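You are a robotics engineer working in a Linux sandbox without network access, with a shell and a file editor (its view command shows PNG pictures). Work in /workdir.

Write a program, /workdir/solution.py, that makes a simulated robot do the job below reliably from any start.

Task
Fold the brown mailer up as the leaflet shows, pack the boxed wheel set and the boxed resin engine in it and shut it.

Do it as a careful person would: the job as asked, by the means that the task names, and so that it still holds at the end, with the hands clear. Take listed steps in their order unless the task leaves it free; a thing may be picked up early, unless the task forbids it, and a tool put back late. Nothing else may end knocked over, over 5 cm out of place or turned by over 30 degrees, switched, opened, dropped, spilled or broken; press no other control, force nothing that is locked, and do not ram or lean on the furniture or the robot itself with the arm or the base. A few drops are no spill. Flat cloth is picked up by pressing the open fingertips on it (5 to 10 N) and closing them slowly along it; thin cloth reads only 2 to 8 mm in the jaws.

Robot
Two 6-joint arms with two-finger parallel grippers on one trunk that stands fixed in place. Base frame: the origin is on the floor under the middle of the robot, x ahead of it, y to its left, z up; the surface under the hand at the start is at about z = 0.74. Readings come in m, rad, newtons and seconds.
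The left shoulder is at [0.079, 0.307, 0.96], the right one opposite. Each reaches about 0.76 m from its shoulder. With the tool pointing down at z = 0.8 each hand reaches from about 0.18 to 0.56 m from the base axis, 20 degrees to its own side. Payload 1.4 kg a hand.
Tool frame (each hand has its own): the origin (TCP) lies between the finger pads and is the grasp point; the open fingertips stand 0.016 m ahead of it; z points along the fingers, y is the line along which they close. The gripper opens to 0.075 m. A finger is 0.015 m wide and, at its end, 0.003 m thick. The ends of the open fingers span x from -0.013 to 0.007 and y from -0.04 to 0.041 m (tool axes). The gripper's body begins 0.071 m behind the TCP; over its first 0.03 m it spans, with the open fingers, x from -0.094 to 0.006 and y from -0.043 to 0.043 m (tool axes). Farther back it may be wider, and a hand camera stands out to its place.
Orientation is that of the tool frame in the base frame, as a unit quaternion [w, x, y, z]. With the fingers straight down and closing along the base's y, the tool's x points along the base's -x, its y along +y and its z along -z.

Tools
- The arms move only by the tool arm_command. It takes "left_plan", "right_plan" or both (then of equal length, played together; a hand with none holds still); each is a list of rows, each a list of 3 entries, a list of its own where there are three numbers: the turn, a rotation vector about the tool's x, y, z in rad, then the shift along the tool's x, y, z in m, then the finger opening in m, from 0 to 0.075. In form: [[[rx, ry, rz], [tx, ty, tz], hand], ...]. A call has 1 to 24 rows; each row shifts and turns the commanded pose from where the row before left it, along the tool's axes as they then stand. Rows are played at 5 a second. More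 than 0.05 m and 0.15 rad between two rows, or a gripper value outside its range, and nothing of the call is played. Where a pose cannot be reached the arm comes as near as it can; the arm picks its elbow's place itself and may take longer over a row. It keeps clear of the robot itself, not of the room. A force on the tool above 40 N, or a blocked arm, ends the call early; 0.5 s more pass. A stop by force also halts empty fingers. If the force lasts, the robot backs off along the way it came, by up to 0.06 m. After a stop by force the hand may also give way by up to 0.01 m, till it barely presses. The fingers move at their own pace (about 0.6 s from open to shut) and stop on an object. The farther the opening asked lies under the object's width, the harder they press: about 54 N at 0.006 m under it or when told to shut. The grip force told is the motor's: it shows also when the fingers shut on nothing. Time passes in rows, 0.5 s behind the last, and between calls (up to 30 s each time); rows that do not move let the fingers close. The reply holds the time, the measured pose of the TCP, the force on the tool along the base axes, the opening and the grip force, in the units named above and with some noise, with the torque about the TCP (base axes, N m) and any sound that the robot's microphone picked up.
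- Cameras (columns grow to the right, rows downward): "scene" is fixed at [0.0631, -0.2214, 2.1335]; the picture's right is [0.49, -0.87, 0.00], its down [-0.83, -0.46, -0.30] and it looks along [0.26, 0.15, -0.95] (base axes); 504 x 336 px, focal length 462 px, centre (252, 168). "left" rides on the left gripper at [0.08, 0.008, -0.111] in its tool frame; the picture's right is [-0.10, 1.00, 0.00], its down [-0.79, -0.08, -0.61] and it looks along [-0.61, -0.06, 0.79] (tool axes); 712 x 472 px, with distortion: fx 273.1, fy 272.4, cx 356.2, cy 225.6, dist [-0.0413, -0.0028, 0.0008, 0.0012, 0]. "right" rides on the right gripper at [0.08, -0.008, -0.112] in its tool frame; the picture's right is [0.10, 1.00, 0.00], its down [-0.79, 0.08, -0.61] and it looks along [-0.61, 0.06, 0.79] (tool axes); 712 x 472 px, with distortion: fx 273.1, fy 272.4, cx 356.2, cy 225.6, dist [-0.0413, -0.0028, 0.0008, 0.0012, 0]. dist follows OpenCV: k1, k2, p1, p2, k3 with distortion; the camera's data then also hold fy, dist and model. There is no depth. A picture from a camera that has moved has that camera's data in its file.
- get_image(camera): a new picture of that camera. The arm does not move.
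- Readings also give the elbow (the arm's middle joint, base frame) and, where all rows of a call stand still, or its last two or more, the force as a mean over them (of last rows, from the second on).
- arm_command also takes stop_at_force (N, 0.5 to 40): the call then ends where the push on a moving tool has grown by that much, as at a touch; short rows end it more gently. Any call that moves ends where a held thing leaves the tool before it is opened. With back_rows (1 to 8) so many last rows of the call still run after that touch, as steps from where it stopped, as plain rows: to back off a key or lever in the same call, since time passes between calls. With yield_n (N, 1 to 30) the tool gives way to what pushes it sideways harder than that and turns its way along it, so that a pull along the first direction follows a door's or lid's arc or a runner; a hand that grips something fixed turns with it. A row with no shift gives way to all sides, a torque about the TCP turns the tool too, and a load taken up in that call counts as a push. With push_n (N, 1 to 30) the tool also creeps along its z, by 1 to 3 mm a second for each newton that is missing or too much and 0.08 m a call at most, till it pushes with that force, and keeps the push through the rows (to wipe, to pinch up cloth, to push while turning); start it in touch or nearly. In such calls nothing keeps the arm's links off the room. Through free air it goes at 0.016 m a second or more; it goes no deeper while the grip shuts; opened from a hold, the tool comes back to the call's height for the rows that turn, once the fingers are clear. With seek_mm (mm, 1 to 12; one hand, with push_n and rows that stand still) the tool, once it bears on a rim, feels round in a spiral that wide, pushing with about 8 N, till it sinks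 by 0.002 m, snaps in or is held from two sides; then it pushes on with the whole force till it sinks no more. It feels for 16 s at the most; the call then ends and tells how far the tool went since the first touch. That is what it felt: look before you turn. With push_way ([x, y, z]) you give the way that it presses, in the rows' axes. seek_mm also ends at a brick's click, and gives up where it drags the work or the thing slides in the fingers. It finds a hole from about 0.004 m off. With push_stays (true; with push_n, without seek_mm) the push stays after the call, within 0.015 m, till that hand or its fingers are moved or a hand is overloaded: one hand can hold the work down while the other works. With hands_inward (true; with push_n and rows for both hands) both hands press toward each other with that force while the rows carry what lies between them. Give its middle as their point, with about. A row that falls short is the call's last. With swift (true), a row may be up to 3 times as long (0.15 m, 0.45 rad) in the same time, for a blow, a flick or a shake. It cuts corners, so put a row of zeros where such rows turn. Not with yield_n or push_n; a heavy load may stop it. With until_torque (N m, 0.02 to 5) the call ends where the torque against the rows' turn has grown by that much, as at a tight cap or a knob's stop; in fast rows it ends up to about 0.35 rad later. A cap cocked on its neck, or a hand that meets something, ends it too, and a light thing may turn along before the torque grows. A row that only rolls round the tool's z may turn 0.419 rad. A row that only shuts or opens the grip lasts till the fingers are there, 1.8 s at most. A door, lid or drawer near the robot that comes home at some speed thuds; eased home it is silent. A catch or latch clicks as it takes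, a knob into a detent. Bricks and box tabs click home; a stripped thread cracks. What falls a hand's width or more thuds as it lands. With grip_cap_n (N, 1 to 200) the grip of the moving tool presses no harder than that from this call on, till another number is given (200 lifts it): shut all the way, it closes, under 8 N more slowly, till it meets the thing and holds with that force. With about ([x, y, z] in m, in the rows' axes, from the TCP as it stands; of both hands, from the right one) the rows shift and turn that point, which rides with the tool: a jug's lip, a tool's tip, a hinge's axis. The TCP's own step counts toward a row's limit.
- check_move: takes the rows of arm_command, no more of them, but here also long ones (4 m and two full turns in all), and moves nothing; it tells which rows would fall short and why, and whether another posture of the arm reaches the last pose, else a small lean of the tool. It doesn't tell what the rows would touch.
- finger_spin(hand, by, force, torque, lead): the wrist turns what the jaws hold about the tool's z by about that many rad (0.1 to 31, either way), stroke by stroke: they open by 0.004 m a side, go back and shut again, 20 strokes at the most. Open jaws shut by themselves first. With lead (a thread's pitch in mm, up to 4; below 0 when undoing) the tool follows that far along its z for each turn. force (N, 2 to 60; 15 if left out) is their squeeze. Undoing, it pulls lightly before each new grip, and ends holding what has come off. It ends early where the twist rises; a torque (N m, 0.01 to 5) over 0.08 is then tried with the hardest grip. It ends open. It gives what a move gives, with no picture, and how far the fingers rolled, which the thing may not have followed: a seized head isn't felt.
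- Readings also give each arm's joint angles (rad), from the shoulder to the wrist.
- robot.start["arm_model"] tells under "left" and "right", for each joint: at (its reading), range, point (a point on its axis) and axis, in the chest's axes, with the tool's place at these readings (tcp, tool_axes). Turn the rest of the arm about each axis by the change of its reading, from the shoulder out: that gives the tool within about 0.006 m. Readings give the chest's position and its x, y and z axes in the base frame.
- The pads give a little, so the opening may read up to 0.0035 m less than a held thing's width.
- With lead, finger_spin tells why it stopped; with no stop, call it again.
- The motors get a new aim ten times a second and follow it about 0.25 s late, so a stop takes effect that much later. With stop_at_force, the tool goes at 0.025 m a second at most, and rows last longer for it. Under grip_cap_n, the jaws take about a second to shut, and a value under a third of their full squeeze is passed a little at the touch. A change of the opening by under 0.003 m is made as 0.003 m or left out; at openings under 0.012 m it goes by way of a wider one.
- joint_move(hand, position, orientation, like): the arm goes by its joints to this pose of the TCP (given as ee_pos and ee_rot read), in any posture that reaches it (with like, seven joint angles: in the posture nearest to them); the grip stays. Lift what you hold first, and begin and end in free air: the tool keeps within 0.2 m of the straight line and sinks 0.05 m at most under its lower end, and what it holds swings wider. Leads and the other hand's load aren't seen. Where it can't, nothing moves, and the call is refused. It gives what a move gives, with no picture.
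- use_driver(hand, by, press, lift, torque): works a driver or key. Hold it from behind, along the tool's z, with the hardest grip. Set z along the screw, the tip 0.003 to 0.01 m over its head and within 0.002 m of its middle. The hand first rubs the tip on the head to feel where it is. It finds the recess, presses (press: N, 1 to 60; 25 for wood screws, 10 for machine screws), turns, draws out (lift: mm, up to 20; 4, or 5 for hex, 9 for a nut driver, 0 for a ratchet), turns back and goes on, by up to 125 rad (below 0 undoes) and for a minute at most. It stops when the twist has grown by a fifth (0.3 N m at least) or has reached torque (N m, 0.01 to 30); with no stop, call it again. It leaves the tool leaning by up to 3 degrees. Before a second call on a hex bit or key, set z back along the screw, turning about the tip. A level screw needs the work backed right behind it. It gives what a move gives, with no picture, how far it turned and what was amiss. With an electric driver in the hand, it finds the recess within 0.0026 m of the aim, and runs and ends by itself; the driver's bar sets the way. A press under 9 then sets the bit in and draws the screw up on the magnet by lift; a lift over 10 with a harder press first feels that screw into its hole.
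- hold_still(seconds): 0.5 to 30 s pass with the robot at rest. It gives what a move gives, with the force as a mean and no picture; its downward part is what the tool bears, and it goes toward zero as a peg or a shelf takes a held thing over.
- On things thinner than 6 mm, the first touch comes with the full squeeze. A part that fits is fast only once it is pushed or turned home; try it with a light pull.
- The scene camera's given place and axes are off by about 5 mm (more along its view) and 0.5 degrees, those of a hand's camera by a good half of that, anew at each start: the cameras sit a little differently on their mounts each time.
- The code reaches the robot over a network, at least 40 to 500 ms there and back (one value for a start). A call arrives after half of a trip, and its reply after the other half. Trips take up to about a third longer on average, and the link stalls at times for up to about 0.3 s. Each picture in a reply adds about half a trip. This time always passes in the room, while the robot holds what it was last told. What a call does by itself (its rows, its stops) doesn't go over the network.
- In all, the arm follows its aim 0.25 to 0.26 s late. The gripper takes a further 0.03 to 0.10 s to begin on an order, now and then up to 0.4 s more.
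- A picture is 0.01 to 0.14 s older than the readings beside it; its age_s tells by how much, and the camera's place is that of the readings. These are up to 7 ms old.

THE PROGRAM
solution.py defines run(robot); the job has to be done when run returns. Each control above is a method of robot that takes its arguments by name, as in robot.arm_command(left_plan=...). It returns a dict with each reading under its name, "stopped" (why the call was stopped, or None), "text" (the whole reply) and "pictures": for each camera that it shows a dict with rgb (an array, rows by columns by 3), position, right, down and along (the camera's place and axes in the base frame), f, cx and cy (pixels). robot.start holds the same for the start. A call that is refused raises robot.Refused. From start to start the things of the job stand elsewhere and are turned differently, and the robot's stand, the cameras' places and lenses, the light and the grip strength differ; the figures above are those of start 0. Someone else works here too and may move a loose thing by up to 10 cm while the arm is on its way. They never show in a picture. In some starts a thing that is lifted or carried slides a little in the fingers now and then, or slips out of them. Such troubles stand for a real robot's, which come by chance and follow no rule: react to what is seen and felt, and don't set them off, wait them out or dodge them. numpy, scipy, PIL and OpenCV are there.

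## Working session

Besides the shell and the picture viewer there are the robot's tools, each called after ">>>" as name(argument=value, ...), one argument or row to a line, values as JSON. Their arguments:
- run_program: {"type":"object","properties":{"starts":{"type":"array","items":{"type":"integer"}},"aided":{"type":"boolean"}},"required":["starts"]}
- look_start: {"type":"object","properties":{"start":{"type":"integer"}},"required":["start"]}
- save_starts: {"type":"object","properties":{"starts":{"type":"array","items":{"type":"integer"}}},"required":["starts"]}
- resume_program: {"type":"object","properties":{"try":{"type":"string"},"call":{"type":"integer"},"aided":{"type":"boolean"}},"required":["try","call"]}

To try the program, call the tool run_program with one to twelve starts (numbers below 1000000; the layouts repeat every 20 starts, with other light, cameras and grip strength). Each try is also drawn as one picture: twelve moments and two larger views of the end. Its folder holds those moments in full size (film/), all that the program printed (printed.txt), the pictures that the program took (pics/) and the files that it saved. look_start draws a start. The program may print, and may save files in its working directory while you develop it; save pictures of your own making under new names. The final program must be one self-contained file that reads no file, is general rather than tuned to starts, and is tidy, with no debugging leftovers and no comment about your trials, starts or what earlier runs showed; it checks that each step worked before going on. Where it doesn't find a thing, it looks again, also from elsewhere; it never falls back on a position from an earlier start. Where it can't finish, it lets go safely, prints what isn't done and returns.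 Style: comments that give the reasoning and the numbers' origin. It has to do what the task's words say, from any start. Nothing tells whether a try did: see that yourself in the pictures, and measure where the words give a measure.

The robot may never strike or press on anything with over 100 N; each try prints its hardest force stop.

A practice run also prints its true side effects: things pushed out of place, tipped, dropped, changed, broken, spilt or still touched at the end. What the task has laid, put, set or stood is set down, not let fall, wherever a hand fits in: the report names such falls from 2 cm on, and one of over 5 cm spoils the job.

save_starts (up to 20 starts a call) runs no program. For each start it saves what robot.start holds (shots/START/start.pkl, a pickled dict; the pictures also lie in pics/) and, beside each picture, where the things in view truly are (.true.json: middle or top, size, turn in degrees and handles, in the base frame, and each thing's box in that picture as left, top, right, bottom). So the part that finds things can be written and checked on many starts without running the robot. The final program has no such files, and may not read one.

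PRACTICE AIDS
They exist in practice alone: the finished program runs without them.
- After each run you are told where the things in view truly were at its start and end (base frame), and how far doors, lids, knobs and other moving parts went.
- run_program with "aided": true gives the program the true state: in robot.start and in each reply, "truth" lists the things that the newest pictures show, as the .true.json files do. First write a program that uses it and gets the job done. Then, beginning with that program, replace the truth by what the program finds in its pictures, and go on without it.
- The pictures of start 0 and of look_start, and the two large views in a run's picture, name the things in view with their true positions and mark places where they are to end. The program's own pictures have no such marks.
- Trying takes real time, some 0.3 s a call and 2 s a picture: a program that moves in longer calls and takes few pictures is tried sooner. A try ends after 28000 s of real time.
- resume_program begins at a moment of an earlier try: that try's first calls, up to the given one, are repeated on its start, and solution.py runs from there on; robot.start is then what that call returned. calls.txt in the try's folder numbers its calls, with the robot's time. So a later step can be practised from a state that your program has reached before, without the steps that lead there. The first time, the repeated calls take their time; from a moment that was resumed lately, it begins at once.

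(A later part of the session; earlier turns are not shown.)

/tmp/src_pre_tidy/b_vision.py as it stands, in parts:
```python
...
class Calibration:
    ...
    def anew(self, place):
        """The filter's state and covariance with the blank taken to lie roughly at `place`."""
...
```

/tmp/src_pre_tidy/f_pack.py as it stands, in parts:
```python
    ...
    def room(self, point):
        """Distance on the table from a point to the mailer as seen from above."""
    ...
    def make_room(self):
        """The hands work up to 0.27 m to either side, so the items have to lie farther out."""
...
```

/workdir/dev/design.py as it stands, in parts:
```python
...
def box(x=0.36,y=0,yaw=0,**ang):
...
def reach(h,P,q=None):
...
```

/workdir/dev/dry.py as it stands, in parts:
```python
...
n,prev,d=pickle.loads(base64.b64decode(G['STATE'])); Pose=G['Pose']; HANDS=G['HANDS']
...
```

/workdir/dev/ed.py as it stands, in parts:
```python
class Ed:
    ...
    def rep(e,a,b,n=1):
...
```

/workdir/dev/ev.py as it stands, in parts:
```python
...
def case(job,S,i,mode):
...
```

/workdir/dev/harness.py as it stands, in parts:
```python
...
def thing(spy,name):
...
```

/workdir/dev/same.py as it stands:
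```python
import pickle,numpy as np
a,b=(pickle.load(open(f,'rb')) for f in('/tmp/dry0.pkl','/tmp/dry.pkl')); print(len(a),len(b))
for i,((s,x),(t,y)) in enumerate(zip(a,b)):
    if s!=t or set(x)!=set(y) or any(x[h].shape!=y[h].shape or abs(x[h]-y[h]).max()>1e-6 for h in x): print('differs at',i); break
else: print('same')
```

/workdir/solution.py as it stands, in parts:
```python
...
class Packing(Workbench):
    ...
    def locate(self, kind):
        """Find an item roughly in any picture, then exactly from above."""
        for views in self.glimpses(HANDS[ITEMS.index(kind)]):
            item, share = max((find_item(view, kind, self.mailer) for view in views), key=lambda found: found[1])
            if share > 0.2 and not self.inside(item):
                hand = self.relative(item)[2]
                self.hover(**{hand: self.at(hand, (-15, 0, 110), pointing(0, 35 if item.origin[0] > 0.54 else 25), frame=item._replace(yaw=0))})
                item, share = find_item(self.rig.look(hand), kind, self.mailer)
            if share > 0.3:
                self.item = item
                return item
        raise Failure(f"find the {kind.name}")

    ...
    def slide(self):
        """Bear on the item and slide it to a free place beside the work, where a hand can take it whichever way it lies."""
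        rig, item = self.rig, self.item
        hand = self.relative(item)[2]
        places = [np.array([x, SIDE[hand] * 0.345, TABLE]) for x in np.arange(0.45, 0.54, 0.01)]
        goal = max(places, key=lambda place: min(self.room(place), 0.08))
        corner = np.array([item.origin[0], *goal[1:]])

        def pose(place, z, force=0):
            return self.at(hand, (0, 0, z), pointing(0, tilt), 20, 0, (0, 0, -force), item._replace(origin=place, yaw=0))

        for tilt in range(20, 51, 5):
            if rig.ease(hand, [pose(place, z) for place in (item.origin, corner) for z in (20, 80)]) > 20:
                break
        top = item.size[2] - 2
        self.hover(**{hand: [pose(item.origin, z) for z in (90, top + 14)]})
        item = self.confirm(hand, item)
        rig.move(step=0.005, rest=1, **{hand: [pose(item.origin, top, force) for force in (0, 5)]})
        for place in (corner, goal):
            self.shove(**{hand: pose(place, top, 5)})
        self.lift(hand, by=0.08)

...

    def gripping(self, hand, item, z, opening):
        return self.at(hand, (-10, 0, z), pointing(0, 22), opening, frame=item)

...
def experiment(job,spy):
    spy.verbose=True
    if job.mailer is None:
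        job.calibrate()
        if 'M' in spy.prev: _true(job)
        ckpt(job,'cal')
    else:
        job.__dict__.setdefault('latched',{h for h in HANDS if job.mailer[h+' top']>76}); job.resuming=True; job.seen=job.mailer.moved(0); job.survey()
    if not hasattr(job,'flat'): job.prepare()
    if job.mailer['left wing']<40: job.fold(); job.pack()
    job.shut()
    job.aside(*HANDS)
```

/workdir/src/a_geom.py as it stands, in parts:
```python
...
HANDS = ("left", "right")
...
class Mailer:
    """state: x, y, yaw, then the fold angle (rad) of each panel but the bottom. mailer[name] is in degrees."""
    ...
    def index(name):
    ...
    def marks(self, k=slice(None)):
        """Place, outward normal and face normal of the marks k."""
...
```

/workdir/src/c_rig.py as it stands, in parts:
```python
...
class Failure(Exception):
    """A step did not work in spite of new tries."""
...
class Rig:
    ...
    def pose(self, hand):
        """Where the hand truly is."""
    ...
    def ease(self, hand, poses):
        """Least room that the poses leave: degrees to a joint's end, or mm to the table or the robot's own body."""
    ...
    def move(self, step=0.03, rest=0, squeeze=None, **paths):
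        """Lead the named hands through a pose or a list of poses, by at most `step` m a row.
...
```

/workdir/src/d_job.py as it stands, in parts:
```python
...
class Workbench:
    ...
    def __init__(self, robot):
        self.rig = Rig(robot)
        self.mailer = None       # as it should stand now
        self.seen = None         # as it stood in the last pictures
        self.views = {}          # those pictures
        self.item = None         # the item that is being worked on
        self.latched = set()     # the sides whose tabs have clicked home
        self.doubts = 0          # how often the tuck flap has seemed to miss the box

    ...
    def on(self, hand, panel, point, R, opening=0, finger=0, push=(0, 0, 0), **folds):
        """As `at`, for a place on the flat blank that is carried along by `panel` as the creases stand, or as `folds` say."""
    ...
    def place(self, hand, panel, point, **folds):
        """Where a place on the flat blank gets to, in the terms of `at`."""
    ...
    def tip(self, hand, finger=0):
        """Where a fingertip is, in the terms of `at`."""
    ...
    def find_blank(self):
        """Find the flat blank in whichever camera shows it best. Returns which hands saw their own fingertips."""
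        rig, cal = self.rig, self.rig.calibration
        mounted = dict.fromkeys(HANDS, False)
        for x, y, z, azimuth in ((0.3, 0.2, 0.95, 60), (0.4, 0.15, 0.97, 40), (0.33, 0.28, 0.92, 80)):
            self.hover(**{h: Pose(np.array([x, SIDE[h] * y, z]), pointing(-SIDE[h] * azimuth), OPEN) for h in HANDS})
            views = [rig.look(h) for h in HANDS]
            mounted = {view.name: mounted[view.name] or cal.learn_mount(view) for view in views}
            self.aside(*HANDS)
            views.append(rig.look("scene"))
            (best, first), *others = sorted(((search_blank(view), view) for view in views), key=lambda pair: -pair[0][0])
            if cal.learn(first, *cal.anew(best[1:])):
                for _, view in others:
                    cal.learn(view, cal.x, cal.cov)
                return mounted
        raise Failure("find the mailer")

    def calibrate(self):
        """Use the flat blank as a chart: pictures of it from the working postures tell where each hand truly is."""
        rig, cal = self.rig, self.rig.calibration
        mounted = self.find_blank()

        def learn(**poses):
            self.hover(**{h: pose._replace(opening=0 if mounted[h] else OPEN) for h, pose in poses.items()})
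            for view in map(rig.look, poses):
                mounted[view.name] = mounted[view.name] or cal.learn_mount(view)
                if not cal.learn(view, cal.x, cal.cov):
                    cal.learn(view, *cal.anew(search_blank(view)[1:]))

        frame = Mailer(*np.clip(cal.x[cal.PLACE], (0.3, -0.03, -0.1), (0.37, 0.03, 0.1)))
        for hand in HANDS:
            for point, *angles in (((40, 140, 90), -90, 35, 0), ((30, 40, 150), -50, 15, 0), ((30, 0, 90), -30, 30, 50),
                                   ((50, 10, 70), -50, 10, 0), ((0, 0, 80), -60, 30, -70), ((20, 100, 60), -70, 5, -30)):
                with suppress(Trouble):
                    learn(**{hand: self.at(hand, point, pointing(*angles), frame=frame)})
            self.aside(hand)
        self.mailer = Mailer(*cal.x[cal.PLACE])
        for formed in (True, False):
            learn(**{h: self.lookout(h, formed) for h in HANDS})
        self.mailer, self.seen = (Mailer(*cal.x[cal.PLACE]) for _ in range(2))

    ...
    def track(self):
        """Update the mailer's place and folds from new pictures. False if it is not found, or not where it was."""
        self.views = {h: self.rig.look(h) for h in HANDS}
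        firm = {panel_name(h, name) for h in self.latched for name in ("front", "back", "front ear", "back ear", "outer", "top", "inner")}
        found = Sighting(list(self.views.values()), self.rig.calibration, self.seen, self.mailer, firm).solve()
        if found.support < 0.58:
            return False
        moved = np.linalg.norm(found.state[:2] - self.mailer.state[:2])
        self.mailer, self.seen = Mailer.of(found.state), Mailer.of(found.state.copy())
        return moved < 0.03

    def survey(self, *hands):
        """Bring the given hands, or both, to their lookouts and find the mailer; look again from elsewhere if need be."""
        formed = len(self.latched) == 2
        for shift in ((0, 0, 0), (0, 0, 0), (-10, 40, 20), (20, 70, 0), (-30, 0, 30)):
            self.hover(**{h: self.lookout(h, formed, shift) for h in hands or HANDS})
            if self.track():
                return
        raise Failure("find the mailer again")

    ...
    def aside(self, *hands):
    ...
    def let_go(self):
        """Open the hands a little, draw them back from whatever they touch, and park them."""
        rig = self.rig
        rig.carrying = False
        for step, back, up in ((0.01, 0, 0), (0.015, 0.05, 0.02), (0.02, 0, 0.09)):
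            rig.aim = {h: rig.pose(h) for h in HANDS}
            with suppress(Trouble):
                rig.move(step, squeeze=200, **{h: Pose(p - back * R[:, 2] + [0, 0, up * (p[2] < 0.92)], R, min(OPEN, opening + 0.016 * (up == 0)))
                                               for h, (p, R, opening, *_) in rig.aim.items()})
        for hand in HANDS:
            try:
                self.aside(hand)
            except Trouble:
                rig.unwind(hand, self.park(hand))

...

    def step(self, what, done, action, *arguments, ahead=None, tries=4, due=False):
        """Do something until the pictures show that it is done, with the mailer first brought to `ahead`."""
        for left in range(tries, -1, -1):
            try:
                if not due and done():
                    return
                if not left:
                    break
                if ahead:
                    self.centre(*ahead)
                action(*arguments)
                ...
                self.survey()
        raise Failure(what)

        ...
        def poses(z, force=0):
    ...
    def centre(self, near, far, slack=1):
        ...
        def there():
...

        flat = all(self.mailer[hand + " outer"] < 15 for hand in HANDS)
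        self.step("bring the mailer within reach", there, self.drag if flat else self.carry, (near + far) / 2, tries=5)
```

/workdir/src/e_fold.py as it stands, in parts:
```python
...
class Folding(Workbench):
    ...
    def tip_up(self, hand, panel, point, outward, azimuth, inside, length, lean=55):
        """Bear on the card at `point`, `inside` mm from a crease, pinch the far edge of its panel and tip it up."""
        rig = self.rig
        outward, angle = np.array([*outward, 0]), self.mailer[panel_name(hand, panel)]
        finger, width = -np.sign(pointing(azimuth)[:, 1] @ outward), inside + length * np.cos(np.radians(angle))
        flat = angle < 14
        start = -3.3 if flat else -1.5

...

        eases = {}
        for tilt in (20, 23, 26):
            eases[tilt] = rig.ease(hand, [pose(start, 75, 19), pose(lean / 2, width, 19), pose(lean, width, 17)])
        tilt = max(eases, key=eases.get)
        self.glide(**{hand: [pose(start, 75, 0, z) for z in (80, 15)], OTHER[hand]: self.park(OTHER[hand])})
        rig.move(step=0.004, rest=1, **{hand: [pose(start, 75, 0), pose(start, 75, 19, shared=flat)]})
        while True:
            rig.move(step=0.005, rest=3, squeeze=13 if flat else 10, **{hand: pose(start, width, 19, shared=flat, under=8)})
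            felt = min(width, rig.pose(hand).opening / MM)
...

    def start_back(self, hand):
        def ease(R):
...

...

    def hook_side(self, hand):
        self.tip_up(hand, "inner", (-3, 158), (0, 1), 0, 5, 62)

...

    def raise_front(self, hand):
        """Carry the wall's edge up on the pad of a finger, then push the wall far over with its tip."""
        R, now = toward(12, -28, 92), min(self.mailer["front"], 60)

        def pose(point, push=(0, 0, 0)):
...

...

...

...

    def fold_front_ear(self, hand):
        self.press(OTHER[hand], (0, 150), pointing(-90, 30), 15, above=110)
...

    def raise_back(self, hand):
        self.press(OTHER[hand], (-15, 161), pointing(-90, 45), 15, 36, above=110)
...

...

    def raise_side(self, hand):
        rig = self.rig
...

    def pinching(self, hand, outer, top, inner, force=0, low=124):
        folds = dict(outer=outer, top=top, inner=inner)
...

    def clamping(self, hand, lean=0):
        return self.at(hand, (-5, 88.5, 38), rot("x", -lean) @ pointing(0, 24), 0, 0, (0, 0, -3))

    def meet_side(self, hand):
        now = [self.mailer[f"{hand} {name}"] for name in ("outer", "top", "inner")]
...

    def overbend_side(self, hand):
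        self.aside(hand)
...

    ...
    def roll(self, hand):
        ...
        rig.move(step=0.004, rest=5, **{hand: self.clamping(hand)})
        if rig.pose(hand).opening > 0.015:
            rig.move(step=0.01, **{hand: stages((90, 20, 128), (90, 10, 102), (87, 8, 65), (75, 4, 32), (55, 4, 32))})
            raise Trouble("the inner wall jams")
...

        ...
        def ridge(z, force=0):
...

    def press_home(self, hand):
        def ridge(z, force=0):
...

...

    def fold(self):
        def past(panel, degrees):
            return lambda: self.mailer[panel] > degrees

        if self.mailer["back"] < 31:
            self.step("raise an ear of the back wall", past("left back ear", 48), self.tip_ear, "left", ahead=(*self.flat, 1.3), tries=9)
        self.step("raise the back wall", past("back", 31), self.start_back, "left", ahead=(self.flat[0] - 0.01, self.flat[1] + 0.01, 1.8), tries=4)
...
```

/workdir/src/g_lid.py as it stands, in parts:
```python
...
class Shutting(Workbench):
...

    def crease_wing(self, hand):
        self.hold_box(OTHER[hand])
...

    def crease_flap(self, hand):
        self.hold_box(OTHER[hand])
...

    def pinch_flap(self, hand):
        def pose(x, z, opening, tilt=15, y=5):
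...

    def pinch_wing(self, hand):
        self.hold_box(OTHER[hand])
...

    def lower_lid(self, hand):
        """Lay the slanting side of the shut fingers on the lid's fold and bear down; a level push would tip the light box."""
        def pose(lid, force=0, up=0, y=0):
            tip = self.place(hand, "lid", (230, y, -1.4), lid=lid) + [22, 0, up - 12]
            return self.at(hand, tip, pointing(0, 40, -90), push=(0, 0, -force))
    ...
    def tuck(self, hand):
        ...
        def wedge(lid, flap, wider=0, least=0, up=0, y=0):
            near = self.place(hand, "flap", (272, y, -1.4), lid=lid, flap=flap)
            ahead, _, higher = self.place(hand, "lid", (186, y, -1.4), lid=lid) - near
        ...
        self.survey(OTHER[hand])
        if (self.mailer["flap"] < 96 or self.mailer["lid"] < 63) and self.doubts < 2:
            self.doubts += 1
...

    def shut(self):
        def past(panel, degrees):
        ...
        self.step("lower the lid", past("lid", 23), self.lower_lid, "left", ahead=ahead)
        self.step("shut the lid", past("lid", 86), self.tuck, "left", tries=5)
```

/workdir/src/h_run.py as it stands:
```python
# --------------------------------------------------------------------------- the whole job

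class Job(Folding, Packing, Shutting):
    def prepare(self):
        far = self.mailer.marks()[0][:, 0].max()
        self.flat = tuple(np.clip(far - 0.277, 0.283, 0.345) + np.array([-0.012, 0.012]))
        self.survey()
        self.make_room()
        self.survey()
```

```bash
cd /workdir; cat >> dev/ed.py <<'E'
    def doc(e,name,text):
        """set the docstring of def `name`"""
        import re,textwrap
        m=re.search(r'^( *)def '+name+r'\(.*\n( *"""(?s:.*?)"""\n)?',e.s,re.M); assert m,name
        ind=m.group(1)+'    '; ps=[' '.join(p.split()) for p in text.strip().split('\n\n')]; ps[0]='"""'+ps[0]; ps[-1]+='"""'
        body='\n\n'.join(textwrap.fill(p,124,initial_indent=ind,subsequent_indent=ind) for p in ps)+'\n'
        e.s=e.s[:m.start(2) if m.group(2) else m.end()]+body+e.s[m.end():]
E
cat > /tmp/e.py <<'E'
exec(open('/workdir/dev/ed.py').read())
with Ed('d_') as e:
    e.rep('''        self.item = None ''','''        self.flat = None         # the span of distances at which the flat blank is worked on
        self.item = None ''')
    e.doc('at','''Pose with a fingertip (-1, 1, or 0 for midway) at `point` of the mailer's frame, or of `frame`.

    The fingertips touch 16 mm ahead of the TCP and 4 mm toward the camera.''')
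    e.doc('park','Out to the side, clear of the work and of the other arm.')
    e.rep('Failure("find the mailer")','Failure("could not find the mailer")')
    e.rep('Failure("find the mailer again")','Failure("could not find the mailer again")')
    e.rep('Failure(what)','Failure("could not " + what)')
    e.rep('''                    cal.learn(view, *cal.anew(''','''                    # The blank may have been moved: search the whole picture.
                    cal.learn(view, *cal.anew(''')
    e.rep('''        frame = Mailer(*np.clip(cal.x''','''        # The postures are taken near the middle, where the mailer will be worked on.
        frame = Mailer(*np.clip(cal.x''')
    e.rep('''        if found.support < 0.58:''','''        # A right fit finds an edge in the pictures at some 0.7 of its visible marks or more.
        if found.support < 0.58:''')
    e.doc('expect','Note how the creases should stand now; the next fit starts from there as well as from the last sighting.')
    e.doc('glide','Move fast through free air.')
    e.doc('lift','Take the push off, then rise straight up.')
    e.doc('anchor','Pin the bottom to the table, leaning away from the side that the other hand works on.')
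    e.doc('step','''Repeat an action until the pictures show that it is `done`; if it is `due`, do it once in any case.

    The mailer is first brought to `ahead` (see `centre`), the span in which the joints allow the action's poses.''')
    e.rep('''    def step(''','''    def past(self, panel, degrees):
        return lambda: self.mailer[panel] > degrees

    def step(''')
    e.doc('centre','Bring the mailer square before the robot, between `near` and `far` m ahead; `slack` scales what counts as square.')
with Ed('e_') as e:
    e.doc('tip_up','''Bear on the card at `point`, `inside` mm from a crease, pinch the far edge of its panel and tip it up.

    No finger gets under flat card, but a panel of 53 to 63 mm fits between the fingers. One finger holds the blank
    down with 19 N and is the pivot; the other catches the cut edge, and the hand leans over by `lean`. The squeeze
    is capped at 10 to 13 N: enough for friction to carry the edge up, too little to buckle the panel.''')
    e.rep('''        start = -3.3 if''','''        # The outer finger starts lower than the pivot by a little more than the card's thickness.
        start = -3.3 if''')
    e.rep('''        eases = {}
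        for tilt in (20, 23, 26):
            eases[tilt] = rig.ease(hand, [pose(start, 75, 19), pose(lean / 2, width, 19), pose(lean, width, 17)])
''','''        # Of three tilts along the crease, take the one that leaves the arm most room.
        eases = {}
        for tilt in (20, 23, 26):
            eases[tilt] = rig.ease(hand, [pose(start, 75, 19), pose(lean / 2, width, 19), pose(lean, width, 17)])
''')
    e.rep('''        while True:
''','''        # Close bit by bit until the edge is felt.
        while True:
''')
    e.doc('tip_ear','The back wall has no free edge, so one of its ears is raised as a handle.')
    e.doc('start_back','''Lift the back wall and the lid by that ear, as far and from such a side as the arm can reach.

    With the lid off the table the blank can go farther out, where the hands can get at its front.''')
    e.doc('hook_side','Tip an inner wall up a little, so that a finger can get under the side later.')
    e.doc('raise_front','''Carry the wall's edge up on the pad of a finger, then push the wall far over with its tip.

    The crease takes about 3.5 N at the edge, while the other hand pins the bottom down.''')
    e.doc('fold_front_ear','Grip the ear from above and bend it in to 116, while the other hand holds the far side down.')
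    e.doc('raise_back','Bend the back wall over to 140 by its ear, which is straightened on the way; then fold that ear in.')
    e.doc('raise_side','Get a finger under the hooked inner wall and bend the whole side up to 102; it comes to rest near 46.')
    e.doc('pinching','Astride the raised side: one fingertip on the outer wall (at y = `low`), the other on the inner wall.')
    e.doc('clamping','The double wall held between the fingers, 25 mm below its top.')
    e.doc('meet_side','Come up to the leaning side from outside; returns the pose in which the fingers touch it.')
    e.doc('overbend_side','''Push a side in past upright, so that it rests steeply enough to stay out of its hand's way.

    That hand has to reach in over it while the first side is rolled.''')
    e.doc('erect','Draw an end wall upright by its ear; the ear at its other end then lies flat along the side being rolled.')
    e.doc('roll','''Stand the outer wall up and fold the inner wall down over the ears by shutting the fingers astride them.

    The ears of a leaning end wall stand too high for that. So on the first side the other hand sets both end walls
    upright; on the second side the first one holds them.''')
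    e.rep('''        if rig.pose(hand).opening > 0.015:
''','''        # Outer wall, ear and inner wall together are under 10 mm thick.
        if rig.pose(hand).opening > 0.015:
''')
    e.doc('seat','''Push the tabs of the clamped inner wall into their slots.

    The wall would spring out as soon as it is let go. So the other hand plants one finger on the bottom and opens
    till its second finger props the wall. The first hand then presses on the ridge, a little harder than the 25 N
    that a push fit may take, while the prop walks the tabs outward by the fingers' least step until they click.''')
    e.doc('press_home','''The tabs click a millimetre before they are home, so press once more on the inner edge of the ridge.

    The 11 mm width of the fingertips lies across the ridge. Their place is checked under a light load first, since a
    hand that slips off under the full load would strike the bottom.''')
    e.rep('''        def past(panel, degrees):
            return lambda: self.mailer[panel] > degrees

''','''        """Each threshold lies between where a panel rests before its step and where it should rest after it."""
        step, past = self.step, self.past
''')
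    i=e.s.index('    def fold(self)'); e.s=e.s[:i]+e.s[i:].replace('self.step(','step(')
with Ed('f_') as e:
    e.rep('Failure(f"find the','Failure(f"could not find the')
    e.doc('locate','''Find an item roughly in any picture, then exactly from above.

    Seen from near, its paint fills over 0.6 of its outline; far off or partly hidden, a third of that will do.''')
    e.rep('''        for tilt in range(20, 51, 5):
''','''        # The farther off the item lies, the more the hand has to slant to reach it.
        for tilt in range(20, 51, 5):
''')
    e.doc('gripping','Astride an item, the fingertips a little short of its middle, since the pads widen toward the far side.')
    e.doc('fetch','''Take the item by its long sides, with 12 N as it is a light carton, and stow it.

    One that lies out of reach or too near the box is first slid to a better place.''')
    e.doc('stow','Carry the item low over the table, lift it only to cross the wall, and set it down in its half of the box.')
    e.rep('''        rig.carrying = False
        rig.move(step=0.004''','''        # From here the bottom takes the item over, which the robot may report as a lost thing.
        rig.carrying = False
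        rig.move(step=0.004''')
with Ed('g_') as e:
    e.doc('crease_wing','Bend a wing in to 113, which is as far as the fingers fit between it and the lid; it rests near 63.')
    e.doc('crease_flap','Bend the flap in, with the lid leaning back so that the wrist need not turn as far; it rests near 52.')
    e.doc('pinch_flap','With the far finger behind the lid, sweep the flap down with the near one and squeeze it to about 155.')
    e.doc('pinch_wing','From the side, with one finger behind the lid, sweep the wing round with the other and squeeze it flat.')
    e.doc('lower_lid','''Lay the slanting side of the shut fingers on the lid's fold and bear down; a level push would tip the light box.

    The wings enter the box on the way. Bent to nearly 60, the lid comes to rest near 32.''')
    e.doc('tuck','''Pinch the flap toward the lid, lead it in behind the front wall, and press the lid home.

    The flap's edge comes down to the rim with the lid at 60, and passes inside it only if the flap is bent past 105.
    So it is pinched to 122 with the lid at 55. The fingertips lie equally far from the fold and the hand turns with the
    lid, whose spring keeps the wedge from slipping out of the fingers.''')
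    e.rep('''            near = self.place(hand, "flap", (272''','''            """The wrist needs a tilt of at `least` so much higher up; the far finger then lies nearer to the fold."""
            near = self.place(hand, "flap", (272''')
    e.rep('''        if (self.mailer["flap"] < 96''','''        # The hand hides much of the flap, so a third doubt is put to the test: with its flap outside, the lid springs open.
        if (self.mailer["flap"] < 96''')
    e.rep('''        def past(panel, degrees):
            return lambda: self.mailer[panel] > degrees

        ahead = 0.36, 0.425, 2
''','''        """Wings and flap have to rest near 90 to enter the box: each is first creased, then squeezed flat."""
        step, past, ahead = self.step, self.past, (0.36, 0.425, 2)
''')
    i=e.s.index('    def shut(self)'); e.s=e.s[:i]+e.s[i:].replace('self.step(','step(')
    e.rep('''self.tuck, "left", tries=5)
''','''self.tuck, "left", tries=5)
        self.aside(*HANDS)
''')
open('/workdir/src/h_run.py','w').write('# '+'-'*75+''' the whole job

class Job(Folding, Packing, Shutting):
    def prepare(self):
        """Choose where the flat blank is worked on, and clear the items away from there.

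        The leaflet stands just beyond the blank, so the flap's edge (0.284 m from the middle) goes hardly farther out
        than the blank reaches now; within that, the span is the one in which the ear and the back wall can be reached."""
        far = self.mailer.marks()[0][:, 0].max()
        middle = np.clip(far - 0.277, 0.283, 0.345)
        self.flat = middle - 0.012, middle + 0.012
        self.survey()
        self.make_room()
        self.survey()


def run(robot):
    job = Job(robot)
    stages = [(job.calibrate, "find the mailer"), (job.prepare, "make room"), (job.fold, "fold the mailer up"),
              (job.pack, "pack the wheel set and the resin engine"), (job.shut, "shut the mailer")]
    for i, (stage, _) in enumerate(stages):
        try:
            stage()
        except (Failure, Trouble, robot.Refused) as reason:
            with suppress(robot.Refused):
                job.let_go()
            print(f"Stopped: {reason}. Not done: {', '.join(what for _, what in stages[i:])}.")
            return
    print("The mailer is folded, packed and shut.")
''')
s=open('/workdir/dev/x1.py').read().replace("if not hasattr(job,'flat')","if getattr(job,'flat',None) is None").replace("    job.aside(*HANDS)\n",""); open('/workdir/dev/x1.py','w').write(s)
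E
python3 /tmp/e.py; python3 dev/mk.py x1 097_start76 cal && python3 dev/dry.py | grep "dry ok"; python3 dev/same.py; cat src/*.py | awk '{ if (length($0)>128) n++ } END {print n, NR}'; cp -r src /tmp/src_tidy1
```

```text
/workdir/runs/097_start76 37
dry ok, 1081 s
396 396
same
23 1903
```

```bash
cd /workdir; cat src/b_vision.py
```

```text
# --------------------------------------------------------------------------- pictures

# How an edge shows: as a step to the brighter ground, as a step between two panels, as a thin dark
# line (the cut face) or as a wide, faint one (a flat crease).
RIM, INNER, CUT, CREASE, HIDDEN = range(5)
SOUND = 0.66   # a right fit finds edges at 0.7 to 0.8 of its marks, a misplaced one at about 0.4


def blur(image, width):
    return cv2.GaussianBlur(image, (0, 0), width)


def edge_field(image, faint, usable, width, surround):
    """Cosine and sine of twice the slope's direction, which makes both signs of an edge alike.

    Slopes under `faint` count little, and taking off the surround's mean removes the wood's grain."""
    down, right = np.gradient(image)
    field = np.dstack([right ** 2 - down ** 2, 2 * right * down]) * (usable / (right ** 2 + down ** 2 + faint ** 2))[..., None]
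    return (blur(field, width) - blur(field, surround)) * usable[..., None]


class View:
    """A picture with its camera; `q` and `tool` are the readings of the arm that carries it."""

    # Corners of a finger (mm, tool frame, y from its pad): the tip, the foot and the palm.
    FINGER = np.array([(x, y, z) for xs, ys, z in (((-8, 5), (0, 3), 16), ((-88, 7), (0, 23), -58), ((-94, 7), (0, 30), -95))
                       for x in xs for y in ys]) * MM

    def __init__(self, name, picture, q=None, tool=None, opening=0):
        self.name, self.q, self.tool = name, q, tool
        self.rgb = np.asarray(picture["rgb"])
        self.focal = np.array([picture["f"], picture.get("fy", picture["f"])])
        self.centre = np.array([picture["cx"], picture["cy"]]) - 0.5
        self.dist = np.asarray(picture.get("dist", np.zeros(5)), float)
        axes = np.array([picture["right"], picture["down"], picture["along"]]).T
        self.told = np.array(picture["position"], float), turn(rotvec(axes))
        self.eye, self.axes = self.told
        colour = self.rgb.astype(np.float32)
        self.log = np.log((colour[..., 0] + colour[..., 1]) / 2 + 8)
        # Card and wood are warm in colour, and the card is the redder one. The robot is dark grey.
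        red, green, blue = np.log(blur(colour, 1) + 3).transpose(2, 0, 1)
        self.warm = red - blue > 0.25
        self.hue = (red - green - 0.45 * (green - blue)) * self.warm
        # In the paint of the two boxes green exceeds the other colours by about 0.8, in wood and card by under 0.2.
        self.paint = np.int16(np.sign(red - green) * (2 * green - red - blue > 0.45) * (green > np.log(24)))
        self.clear = np.ones(red.shape, np.uint8)
        for side in (-1, 1) if tool else ():
            corners = tool[0] + (self.FINGER + [0, opening / 2, 0]) * [1, side, 1] @ tool[1].T
            cv2.fillConvexPoly(self.clear, cv2.convexHull(self.project(corners).astype(np.int32)), 0)
        robot = cv2.morphologyEx(np.uint8((red - blue < 0.35) & (red < np.log(110))), cv2.MORPH_OPEN, np.ones((5, 5)))
        self.usable = cv2.erode(self.clear * (1 - robot), np.ones((9, 9)))
        self.fields = {}

    def correct(self, twist):
        """Put the camera at its told pose, shifted and turned by twist."""
        self.eye, self.axes = self.told[0] + twist[:3], turn(twist[3:]) @ self.told[1]

    def project(self, points):
        """Pixels of points; those out of the lens's field go far off the picture."""
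        c = (points - self.eye) @ self.axes
        xy = c[..., :2] / np.maximum(c[..., 2:], 1e-3)
        x, y, r2 = xy[..., 0], xy[..., 1], dot(xy, xy)
        k1, k2, p1, p2, k3 = self.dist
        gain = 1 + r2 * (k1 + r2 * (k2 + r2 * k3))
        bent = np.stack([x * gain + 2 * p1 * x * y + p2 * (r2 + 2 * x * x),
                         y * gain + p1 * (r2 + 2 * y * y) + 2 * p2 * x * y], -1)
        return np.where(((r2 < 4) & (c[..., 2] > 0.01))[..., None], bent * self.focal + self.centre, -1000.0)

    @staticmethod
    def sample(image, pixels, how=cv2.INTER_LINEAR):
        grid = pixels.astype(np.float32).reshape(pixels.shape[0], -1, 2)
        return cv2.remap(image, grid, None, how).reshape(pixels.shape[:-1] + image.shape[2:])

    def outline(self, mailer, k=slice(None)):
        """The marks k as they would show: place, pixel, outward direction in the picture, and kind of edge."""
        at, normal, face = mailer.marks(k)
        hidden, backed = mailer.cover(self.eye, at + 1.5 * MM * normal)
        sight = unit(self.eye - at)
        cut = (dot(sight, normal) > 0.12) & ~MARK_CREASE[k]
        flat = MARK_CREASE[k] & (np.abs(mailer.state[..., 2 + MARK_PANEL[k]]) < 0.5)
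        at = at + face * (np.sign(dot(sight, face)) * ~cut * CARD / 2 * MM)[..., None]
        pixel = self.project(at)
        along = unit(self.project(at + np.cross(face, normal) * MM) - pixel)
        across = along[..., ::-1] * [-1, 1] * np.sign(dot(sight, face))[..., None]
        return at, pixel, across, np.select([hidden, cut, flat, backed], [HIDDEN, CUT, CREASE, INNER], RIM)

    def evidence(self, mailer, reach):
        """How much the picture looks like an edge at up to `reach` pixels across each visible mark."""
        outline = self.outline(mailer)
        k = np.flatnonzero(outline[3] != HIDDEN)
        at, pixel, across, kind = (part[k] for part in outline)
        offsets = np.arange(-reach - 6, reach + 6.1, 0.5)
        line = pixel[:, None] + offsets[:, None] * across[:, None]
        along = across[:, None, ::-1] * [1, -1]
        profile = np.mean([self.sample(self.log, line + i * along) for i in (-1.5, -0.5, 0.5, 1.5)], 0)
        usable = self.sample(self.usable, line, cv2.INTER_NEAREST)
        usable = cv2.erode(usable, np.ones((1, 9), np.uint8))
        step = gaussian_filter1d(profile, 1.6, order=1) * 6
        thin = gaussian_filter1d(profile, 2.2, order=2) * 14
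        wide = gaussian_filter1d(profile, 4.0, order=2) * 60
        strength = np.choose(kind[:, None], [step, np.abs(step), thin, wide])
        strength = np.tanh(np.maximum(strength, 0) / 0.15) * usable
        return k, at, pixel, across, offsets[12:-12], strength[:, 12:-12], usable[:, len(offsets) // 2] > 0

    def field(self, width):
        """Edge direction and the slope of the hue at each pixel, smeared over `width` pixels."""
        if width not in self.fields:
            edges = edge_field(blur(self.log, 0.9), 0.02, self.usable, width, 3 * width + 3)
            redder = np.dstack(np.gradient(blur(self.hue, width + 0.5))[::-1]) * (width + 0.5)
            self.fields[width] = np.dstack([edges, redder])
        return self.fields[width]

    def score(self, mailer, k, width):
        """A quick measure of how well the marks k lie on edges, for many states of the mailer at once."""
        at, pixel, across, kind = self.outline(mailer, k)
        field, (c, s) = self.sample(self.field(width), pixel), np.moveaxis(across, -1, 0)
        edge = (field[..., 0] * (c * c - s * s) + field[..., 1] * 2 * c * s) * (1 + width / 2)
        redder = np.tanh(-dot(field[..., 2:], across) / 0.015) * (kind == RIM)
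        return ((edge + 0.5 * redder - 0.2) * (kind != HIDDEN) * self.sample(self.usable, pixel, cv2.INTER_NEAREST)).sum(-1)

    def slopes(self, mailer, k, at, pixel, across):
        """Pixels that each mark moves across its edge with the camera's twist and the mailer's state."""
        g = np.stack([dot(self.project(at + e * 1e-4) - pixel, across) for e in np.eye(3)], 1) / 1e-4
        g[np.abs(g).max(1) > 1e5] = 0
        return np.hstack([dot(mailer.motion(k, at), g[:, None]), -g, -np.cross(at - self.eye, g)])


def fit(views, mailer, mean, cov, start=None, widths=(8, 5, 3, 2, 1.4, 1.2)):
    """Fit [change of the mailer's state, each camera's twist], with a Gaussian prior, to the pictures' edges.

    Returns the values, the pictures' information on them and how well each visible mark found an edge."""
    z, size = (mean if start is None else start).copy(), len(mailer.state)
    for width in widths:
        shape, rows = mailer.moved(z[:size]), []
        for i, view in enumerate(views):
            view.correct(z[size + 6 * i:][:6])
            k, at, pixel, across, offsets, strength, usable = view.evidence(shape, int(2.5 * width) + 1)
            slopes = view.slopes(shape, k, at, pixel, across)
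            slopes = np.hstack([slopes[:, :size], np.kron(np.eye(len(views))[i], slopes[:, size:])])
            rows.append((slopes, strength, usable))
        J, strength, usable = map(np.concatenate, zip(*rows))
        before, after = np.roll(strength, 1, 1), np.roll(strength, -1, 1)
        peaks = ((strength >= before) & (strength > after)) * strength ** 2
        places = offsets + np.clip((before - after) / 4 / np.minimum(before + after - 2 * strength, -1e-9), -0.25, 0.25)
        z0 = z
        for _ in range(5):
            pull = peaks * np.exp(-0.5 * ((places - (J @ (z - z0))[:, None]) / width) ** 2)
            total = pull.sum(1)
            found = total / (total + 0.1)
            # Neighbouring marks err alike, so about ten of them count as one measurement.
            weighted = J.T * found / (10 * width ** 2)
            info = weighted @ J
            target = weighted @ ((pull * places).sum(1) / (total + 1e-9) + J @ (z0 - mean))
            z = mean + cov @ np.linalg.solve(info @ cov + np.eye(len(z)), target)
    for view, twist in zip(views, z[size:].reshape(-1, 6)):
        view.correct(twist)
    return z, info, found[usable]


def plane(xs, ys, height):
    """A grid of points `height` mm above the table."""
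    return np.stack(np.broadcast_arrays(xs[:, None], ys, TABLE + height * MM), -1)


def search_blank(view):
    """The likeliest (x, y, yaw) of the flat blank, by matching edge directions on the table's plane."""
    cell = 0.003
    xs, ys = np.arange(-0.1, 0.9, cell), np.arange(-0.65, 0.65, cell)
    pixels = view.project(plane(xs, ys, CARD))
    flat = blur(view.sample(blur(view.log, 0.7), pixels), 0.8)
    warm = cv2.morphologyEx(np.uint8(view.warm), cv2.MORPH_CLOSE, np.ones((5, 5)))
    usable = cv2.erode(view.sample(view.usable * warm, pixels, cv2.INTER_NEAREST), np.ones((7, 7)))
    spectrum = np.fft.fft2(edge_field(flat, 0.015, usable, 1.2, 6) @ [-1, 1j], (360, 450))
    best = (-np.inf,)
    for yaw in np.radians(np.arange(-60, 61, 2.5)):
        R = turn([0, 0, yaw])
        cells = np.round(MARK_AT @ R.T / cell).astype(int)
        pattern = np.zeros(spectrum.shape, complex)
        pattern[cells[:, 0], cells[:, 1]] = (MARK_NORMAL @ R.T @ [1, 1j, 0]) ** 2
        match = np.fft.ifft2(spectrum * np.conj(np.fft.fft2(pattern))).real[:len(xs), :len(ys)]
        i, j = np.unravel_index(match.argmax(), match.shape)
        best = max(best, (match[i, j], xs[i], ys[j], yaw))
    return best


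def find_item(view, kind, mailer, floor=0):
    """The box of this kind, lying `floor` mm above the table, and the share of its outline that it is seen to fill."""
    top = floor + kind.size[2]
    grid = plane(np.arange(0.1, 0.85, 0.004), np.arange(-0.7, 0.7, 0.004), top)
    density = cv2.blur(np.float32(view.sample(view.paint, view.project(grid), cv2.INTER_NEAREST) == kind.paint), (15, 15))
    if density.max() < 0.08:
        return None, 0
    x, y, z = middle = grid[np.unravel_index(density.argmax(), density.shape)]
    grid = plane(x + np.arange(-110, 111) * MM, y + np.arange(-110, 111) * MM, top)
    paint, warm, clear = (view.sample(image, view.project(grid), cv2.INTER_NEAREST)
                          for image in (view.paint, np.uint8(view.warm), view.clear))
    known = clear * ~mailer.cover(view.eye, grid.reshape(-1, 3))[0].reshape(clear.shape)
    # The paint counts fully, the box's blue stripe by half, and whatever else shows counts against.
    painted, box = (cv2.morphologyEx(np.uint8(part), cv2.MORPH_CLOSE, np.ones((7, 7))) > 0
                    for part in (paint == kind.paint, (paint == kind.paint) | (paint == 0) & (known > warm)))
    worth = np.float32(np.select([painted, box, known > 0], [1, 0.5, -1]))
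    corners = np.array(list(itertools.product((-0.5, 0.5), (-0.5, 0.5), (-1, 0)))) * kind.size * MM
    best = (-np.inf,)
    for yaw in np.radians(np.arange(-90, 90, 2)):
        rays = middle + corners @ turn([0, 0, yaw]).T - view.eye
        cells = np.round((view.eye + rays * (z - view.eye[2]) / rays[:, 2:] - middle)[:, 1::-1] / MM).astype(np.int32)
        outline = cv2.fillConvexPoly(np.zeros((141, 141), np.float32), cv2.convexHull(cells + 70), 1)
        _, share, _, (j, i) = cv2.minMaxLoc(cv2.matchTemplate(worth, outline / outline.sum(), cv2.TM_CCORR))
        best = max(best, (share * outline.sum(), share, i - 40, j - 40, yaw))
    _, share, i, j, yaw = best
    return kind._replace(origin=np.array([x + i * MM, y + j * MM, TABLE]), yaw=yaw), share


def find_fingertip(view, expected):
    """The pixel of a dark fingertip before a bright ground near `expected`, or None."""
    u, v = np.round(expected).astype(int) - 24
    zoom = 4
    patch = cv2.resize(view.rgb[v:v + 48, u:u + 48, 0].astype(np.float32), None, fx=zoom, fy=zoom)
    dark, ground = np.percentile(patch, 3), np.median(patch[:20 * zoom])
    _, labels, stats, _ = cv2.connectedComponentsWithStats((patch < (dark + ground) / 2).astype(np.uint8))
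    if ground < 2 * dark or len(stats) < 2:
        return None
    rows, columns = np.nonzero(labels == 1 + stats[1:, cv2.CC_STAT_AREA].argmax())
    top = rows < rows.min() + 3 * zoom
    # The top three rows of a clean tip are four to seven pixels wide.
    if rows.min() == 0 or not 9 < top.sum() / zoom ** 2 < 24 or (rows < rows.min() + 10 * zoom).sum() > 130 * zoom ** 2:
        return None
    return np.array([u, v - 1.7]) + (np.array([columns[top].mean(), rows[top].mean()]) + 0.5) / zoom - 0.5


class Calibration:
    """A Kalman filter over the arms' errors, the cameras' mounts and the flat blank's place."""

    ARM = {"left": slice(0, 15), "right": slice(15, 30)}
    MOUNT = {"left": slice(30, 36), "right": slice(36, 42), "scene": slice(42, 48)}
    PLACE = slice(48, 51)
    PLAY = np.radians([0.2, 0.15, 0.15, 0.25, 0.25, 0.35])   # backlash, anew in each picture
    FINGERTIPS = np.array([[0.005, -0.0398, 0.0165], [0.005, 0.0398, 0.0165]])

    def __init__(self, arms):
        self.arms = arms
        mount = np.r_[[0.003] * 3, [0.005] * 3]
        self.x = np.zeros(51)
        self.cov = np.diag(np.r_[Arm.SPREAD, Arm.SPREAD, mount, mount, 2.5 * mount, 0, 0, 0] ** 2)

    def basis(self, view):
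        """The camera's twist for each entry of the state, and the covariance of the rest of it."""
        A, play = np.zeros((6, 51)), np.zeros((6, 6))
        if view.name == "scene":
            A[:, self.MOUNT["scene"]] = np.eye(6)
        else:
            arm = self.arms[view.name]
            A[:, self.ARM[view.name]] = arm.error_basis(view.q, view.told[0])
            A[:, self.MOUNT[view.name]] = np.kron(np.eye(2), view.tool[1])
            play = arm.jacobian(view.q, view.told[0]) * self.PLAY
        return A, play @ play.T

    def error(self, hand, q):
        """Shift and turn from the read pose of a hand to its true one."""
        p, R, _, _ = self.arms[hand].forward(q)
        lever = R @ CAMERA       # the model was fitted at the camera
        twist = self.arms[hand].error_basis(q, p + lever) @ self.x[self.ARM[hand]]
        return twist[:3] + lever - turn(twist[3:]) @ lever, turn(twist[3:])

    def learn_mount(self, view):
        """Where the open fingertips show in the picture tells how the camera sits on the hand."""
        p, R = view.tool
        tips = p + self.FINGERTIPS @ R.T

        def pixels(mount):
            view.correct(np.kron(np.eye(2), R) @ mount)
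            return view.project(tips).ravel()

        expected = pixels(np.zeros(6))
        seen = [find_fingertip(view, e) for e in expected.reshape(2, 2)]
        if any(s is None for s in seen):
            return False
        H = np.zeros((4, 51))
        H[:, self.MOUNT[view.name]] = np.array([pixels(e * 1e-3) - expected for e in np.eye(6)]).T / 1e-3
        surprise = np.ravel(seen) - expected - H @ self.x
        S = H @ self.cov @ H.T + 0.4 ** 2 * np.eye(4)
        if surprise @ np.linalg.solve(S, surprise) > 25:
            return False
        gain = self.cov @ H.T @ np.linalg.inv(S)
        self.x, self.cov = self.x + gain @ surprise, self.cov - gain @ S @ gain.T
        return True

    def anew(self, place):
        """The filter's state and covariance with the blank taken to lie roughly at `place`."""
        known = slice(self.PLACE.start)
        return np.r_[self.x[known], place], block_diag(self.cov[known, known], np.diag([0.03, 0.03, 0.08]) ** 2)

    def learn(self, view, x, cov):
        """Update x and cov by a picture of the flat blank, and adopt them if the blank is found in it."""
        blank, (camera, play) = Mailer(0, 0, 0), self.basis(view)
        A = np.zeros((len(blank.state) + 6, len(x)))
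        A[:3, self.PLACE], A[-6:] = np.eye(3), camera
        mean, spread = A @ x, A @ cov @ A.T
        spread[-6:, -6:] += play
        results = [fit([view], blank, mean, spread, start) for start in first_guesses(view, blank, mean, spread)]
        z, info, support = max(results, key=lambda result: result[2].sum())
        if support.sum() < max(0.5 * len(support), 100):
            view.correct(mean[-6:])
            return False
        free = np.r_[:3, -6:0]
        A, spread, info = A[free], spread[free][:, free], info[free][:, free]
        gain = cov @ A.T @ np.linalg.inv(spread)
        shrink = spread - np.linalg.inv(np.linalg.inv(spread) + info)
        self.x, self.cov = x + gain @ (z - mean)[free], cov - gain @ shrink @ gain.T
        return True


def first_guesses(view, mailer, mean, cov, count=3):
    """The prior's mean, and those of many draws from the prior that put the most marks on edges."""
    view.correct(mean[-6:])
    shape = mailer.moved(mean[:-6])
    reach = 60
    k, at, pixel, across, _, strength, _ = view.evidence(shape, reach)
    J = view.slopes(shape, k, at, pixel, across)
    values, vectors = np.linalg.eigh(cov)
    root = vectors * np.sqrt(np.maximum(values, 0))
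    random = np.random.default_rng(0)
    draws = random.standard_normal((3000, len(mean)))
    for width, jitter in ((4, 0.3), (3, 0.15), (2, 0.08), (1.5, 0)):
        soft = gaussian_filter1d(strength, 2 * width) - gaussian_filter1d(strength, 8 * width)
        soft[:, [0, -1]] = 0
        cells = np.clip(2 * (draws @ (J @ root).T + reach) + 0.5, 0, 4 * reach).astype(int)
        draws = draws[np.argsort(-soft[np.arange(len(k)), cells].sum(1))[:40]]
        if jitter:
            draws = np.repeat(draws, 50, 0) + jitter * random.standard_normal((2000, len(mean)))
    return [mean] + [mean + root @ d for d in draws[:count * 8:8]]


class Fit(NamedTuple):
    """How well a state of the mailer fits the pictures, the share of its marks that found an edge, and the cameras' twists."""
    worth: float
    support: float
    state: np.ndarray
    twists: np.ndarray

    def __gt__(self, other):
        return self.worth > other.worth


class Sighting:
    """Finds the mailer's place and folds in a pair of pictures, from how it stood and how it should stand now."""

    def __init__(self, views, calibration, before, expected, firm):
        self.views, self.before, self.expected = views, before, expected
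        self.free = np.array([name not in firm for name in NAMES[1:]])
        self.change = expected.state - before.state
        # Folds that were not worked on keep their angle within a few degrees; the narrow tops hardly show theirs.
        folds = [0.02 if name.endswith("top") else 0.06 for name in NAMES[1:]]
        self.spread = np.r_[0.05, 0.05, 0.3, (folds + 0.15 * np.abs(self.change[3:])) * self.free]
        bases = [calibration.basis(view) for view in views]
        self.twists = np.concatenate([A @ calibration.x for A, _ in bases])
        self.cov = block_diag(np.diag(self.spread ** 2), *(A @ calibration.cov @ A.T + play for A, play in bases))
        self.aim(self.twists)
        self.random = np.random.default_rng(0)

    def aim(self, twists):
        for view, twist in zip(self.views, twists.reshape(-1, 6)):
            view.correct(twist)

    def scores(self, states, k, width):
        return np.concatenate([sum(view.score(Mailer.of(batch), k, width) for view in self.views)
                               for batch in np.array_split(states, 1 + len(states) // 100)])

    def refine(self, state, widths=(4, 2.5, 1.6, 1.2)):
        """The nearest good fit."""
        size = len(state)
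        z, _, support = fit(self.views, Mailer.of(state), np.r_[np.zeros(size), self.twists], self.cov, widths=widths)
        state = state + z[:size]
        worth = self.scores(state[None], slice(None), 1.2)[0] - self.cost(state)
        self.aim(self.twists)
        return Fit(worth, support.sum() / max(len(support), 100), state, z[size:])

    def cost(self, states):
        """What the pictures must gain to make us believe in folds other than the expected ones."""
        off = (states - self.expected.state)[..., 3:]
        beyond = np.abs(off + self.change[3:] / 2) - np.abs(self.change[3:]) / 2
        return (5 * np.abs(off) + 20 * np.maximum(beyond, 0)).sum(-1)

    def place(self, state, reach, count):
        """The best place for this shape of the mailer, by drawing at random and closing in on the best draws."""
        states = np.tile(state, (count, 1))
        states[:, :3] += self.random.uniform(-1, 1, (count, 3)) * reach - self.random.uniform(0, 1, (count, 1)) ** 3 * self.change[:3]
        for width, jitter in ((4, 0.005), (4, 0.003), (2, 0.0015), (2, 0)):
            states = states[np.argsort(-self.scores(states, slice(None, None, 9), width))[:12 + count // 150]]
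            if jitter:
                states = np.repeat(states, 8, 0)
                states[:, :3] += self.random.normal(0, jitter, (len(states), 3)) * [1, 1, 7]
        return states[0]

    def swing(self, state, i):
        """The state with the fold of panel i at its best other angle, and how much better that fits."""
        angles = np.radians(np.arange(-36, 141, 3))
        k = np.flatnonzero(CARRIES[i, MARK_PANEL])[::2]
        states = np.tile(state, (len(angles) + 1, 1))
        states[1:, 2 + i] = angles
        sunk = Mailer.of(states).marks(k)[0][..., 2].min(1) < TABLE - 0.004
        worth = 2 * self.scores(states, k, 2) - self.cost(states) - 1000 * sunk
        worth[1:][np.abs(angles - state[2 + i]) < 0.1] = -np.inf
        j = 1 + worth[1:].argmax()
        return states[j], worth[j] - worth[0]

    def refold(self, best):
        """Swing each fold through its range, with the folds that it carries, and keep what fits the pictures better."""
        folds = [i for i in np.flatnonzero(self.free) + 1 if not NAMES[i].endswith("top")]
        for i in folds:
            self.aim(best.twists)
            state, gain = self.swing(best.state, i)
            for child in [j for j in folds if j != i and CARRIES[i, j] and abs(state - best.state).max() > 0.2]:
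                other, more = self.swing(state, child)
                if more > 0:
                    state, gain = other, gain + more
            if gain > -3:
                best = max(best, self.refine(state))
        return best

    def solve(self):
        """Look near the expected place first, then as far as the mailer may have been moved."""
        expected, before = self.expected.state, self.before.state
        best = self.refold(max(self.refine(expected), self.refine(self.place(expected, (0.02, 0.02, 0.12), 300))))
        for reach, count in (((0.06, 0.06, 0.3), 1500), ((0.12, 0.12, 0.5), 6000)):
            if best.support < SOUND:
                shapes = expected, np.r_[expected[:3], before[3:]]
                best = max(best, self.refold(max(self.refine(self.place(shape, reach, count)) for shape in shapes)))
        self.aim(best.twists)
        return best
```

```bash
cd /workdir && ls src dev && wc -l src/*.py && awk 'length>128 {print FILENAME": "FNR": "length}' src/*.py
```

```text
dev:
d1.py
dbg.py
design.py
dry.py
e1.py
e2.py
ed.py
ev.py
evi.py
fit1.pkl
fit1.py
fit2.py
fitk.py
fitkeep.py
fitkeep2.py
fric.py
handshape.py
harness.py
jumps.py
keep.pkl
keepfit.pkl
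keepmodel.py
kin.py
layouts.py
layouts2.py
lib0.py
load.py
log.sh
margins.py
mk.py
mkitems.py
mkset.py
model0.py
part.sh
recal.py
same.py
show.py
src_v1
steps.py
steps.sh
strokes.py
t_cal.py
tab.py
vis0.py
why.py
x1.py
x2.py
x_pack.py
x_tuck.py
x_wings.py

src:
a_geom.py
b_vision.py
c_rig.py
d_job.py
e_fold.py
f_pack.py
g_lid.py
h_run.py
   340 src/a_geom.py
   432 src/b_vision.py
   193 src/c_rig.py
   279 src/d_job.py
   352 src/e_fold.py
   138 src/f_pack.py
   140 src/g_lid.py
    29 src/h_run.py
  1903 total
src/b_vision.py: 387: 134
src/c_rig.py: 68: 133
src/c_rig.py: 142: 129
src/d_job.py: 107: 138
src/d_job.py: 151: 133
src/d_job.py: 209: 146
src/d_job.py: 248: 131
src/e_fold.py: 61: 138
src/e_fold.py: 127: 140
src/e_fold.py: 164: 130
src/e_fold.py: 167: 141
src/e_fold.py: 200: 138
src/e_fold.py: 203: 136
src/e_fold.py: 281: 134
src/e_fold.py: 330: 132
src/e_fold.py: 331: 142
src/e_fold.py: 333: 134
src/e_fold.py: 347: 132
src/f_pack.py: 34: 144
src/f_pack.py: 78: 132
src/g_lid.py: 11: 131
src/g_lid.py: 54: 146
src/g_lid.py: 65: 142
```

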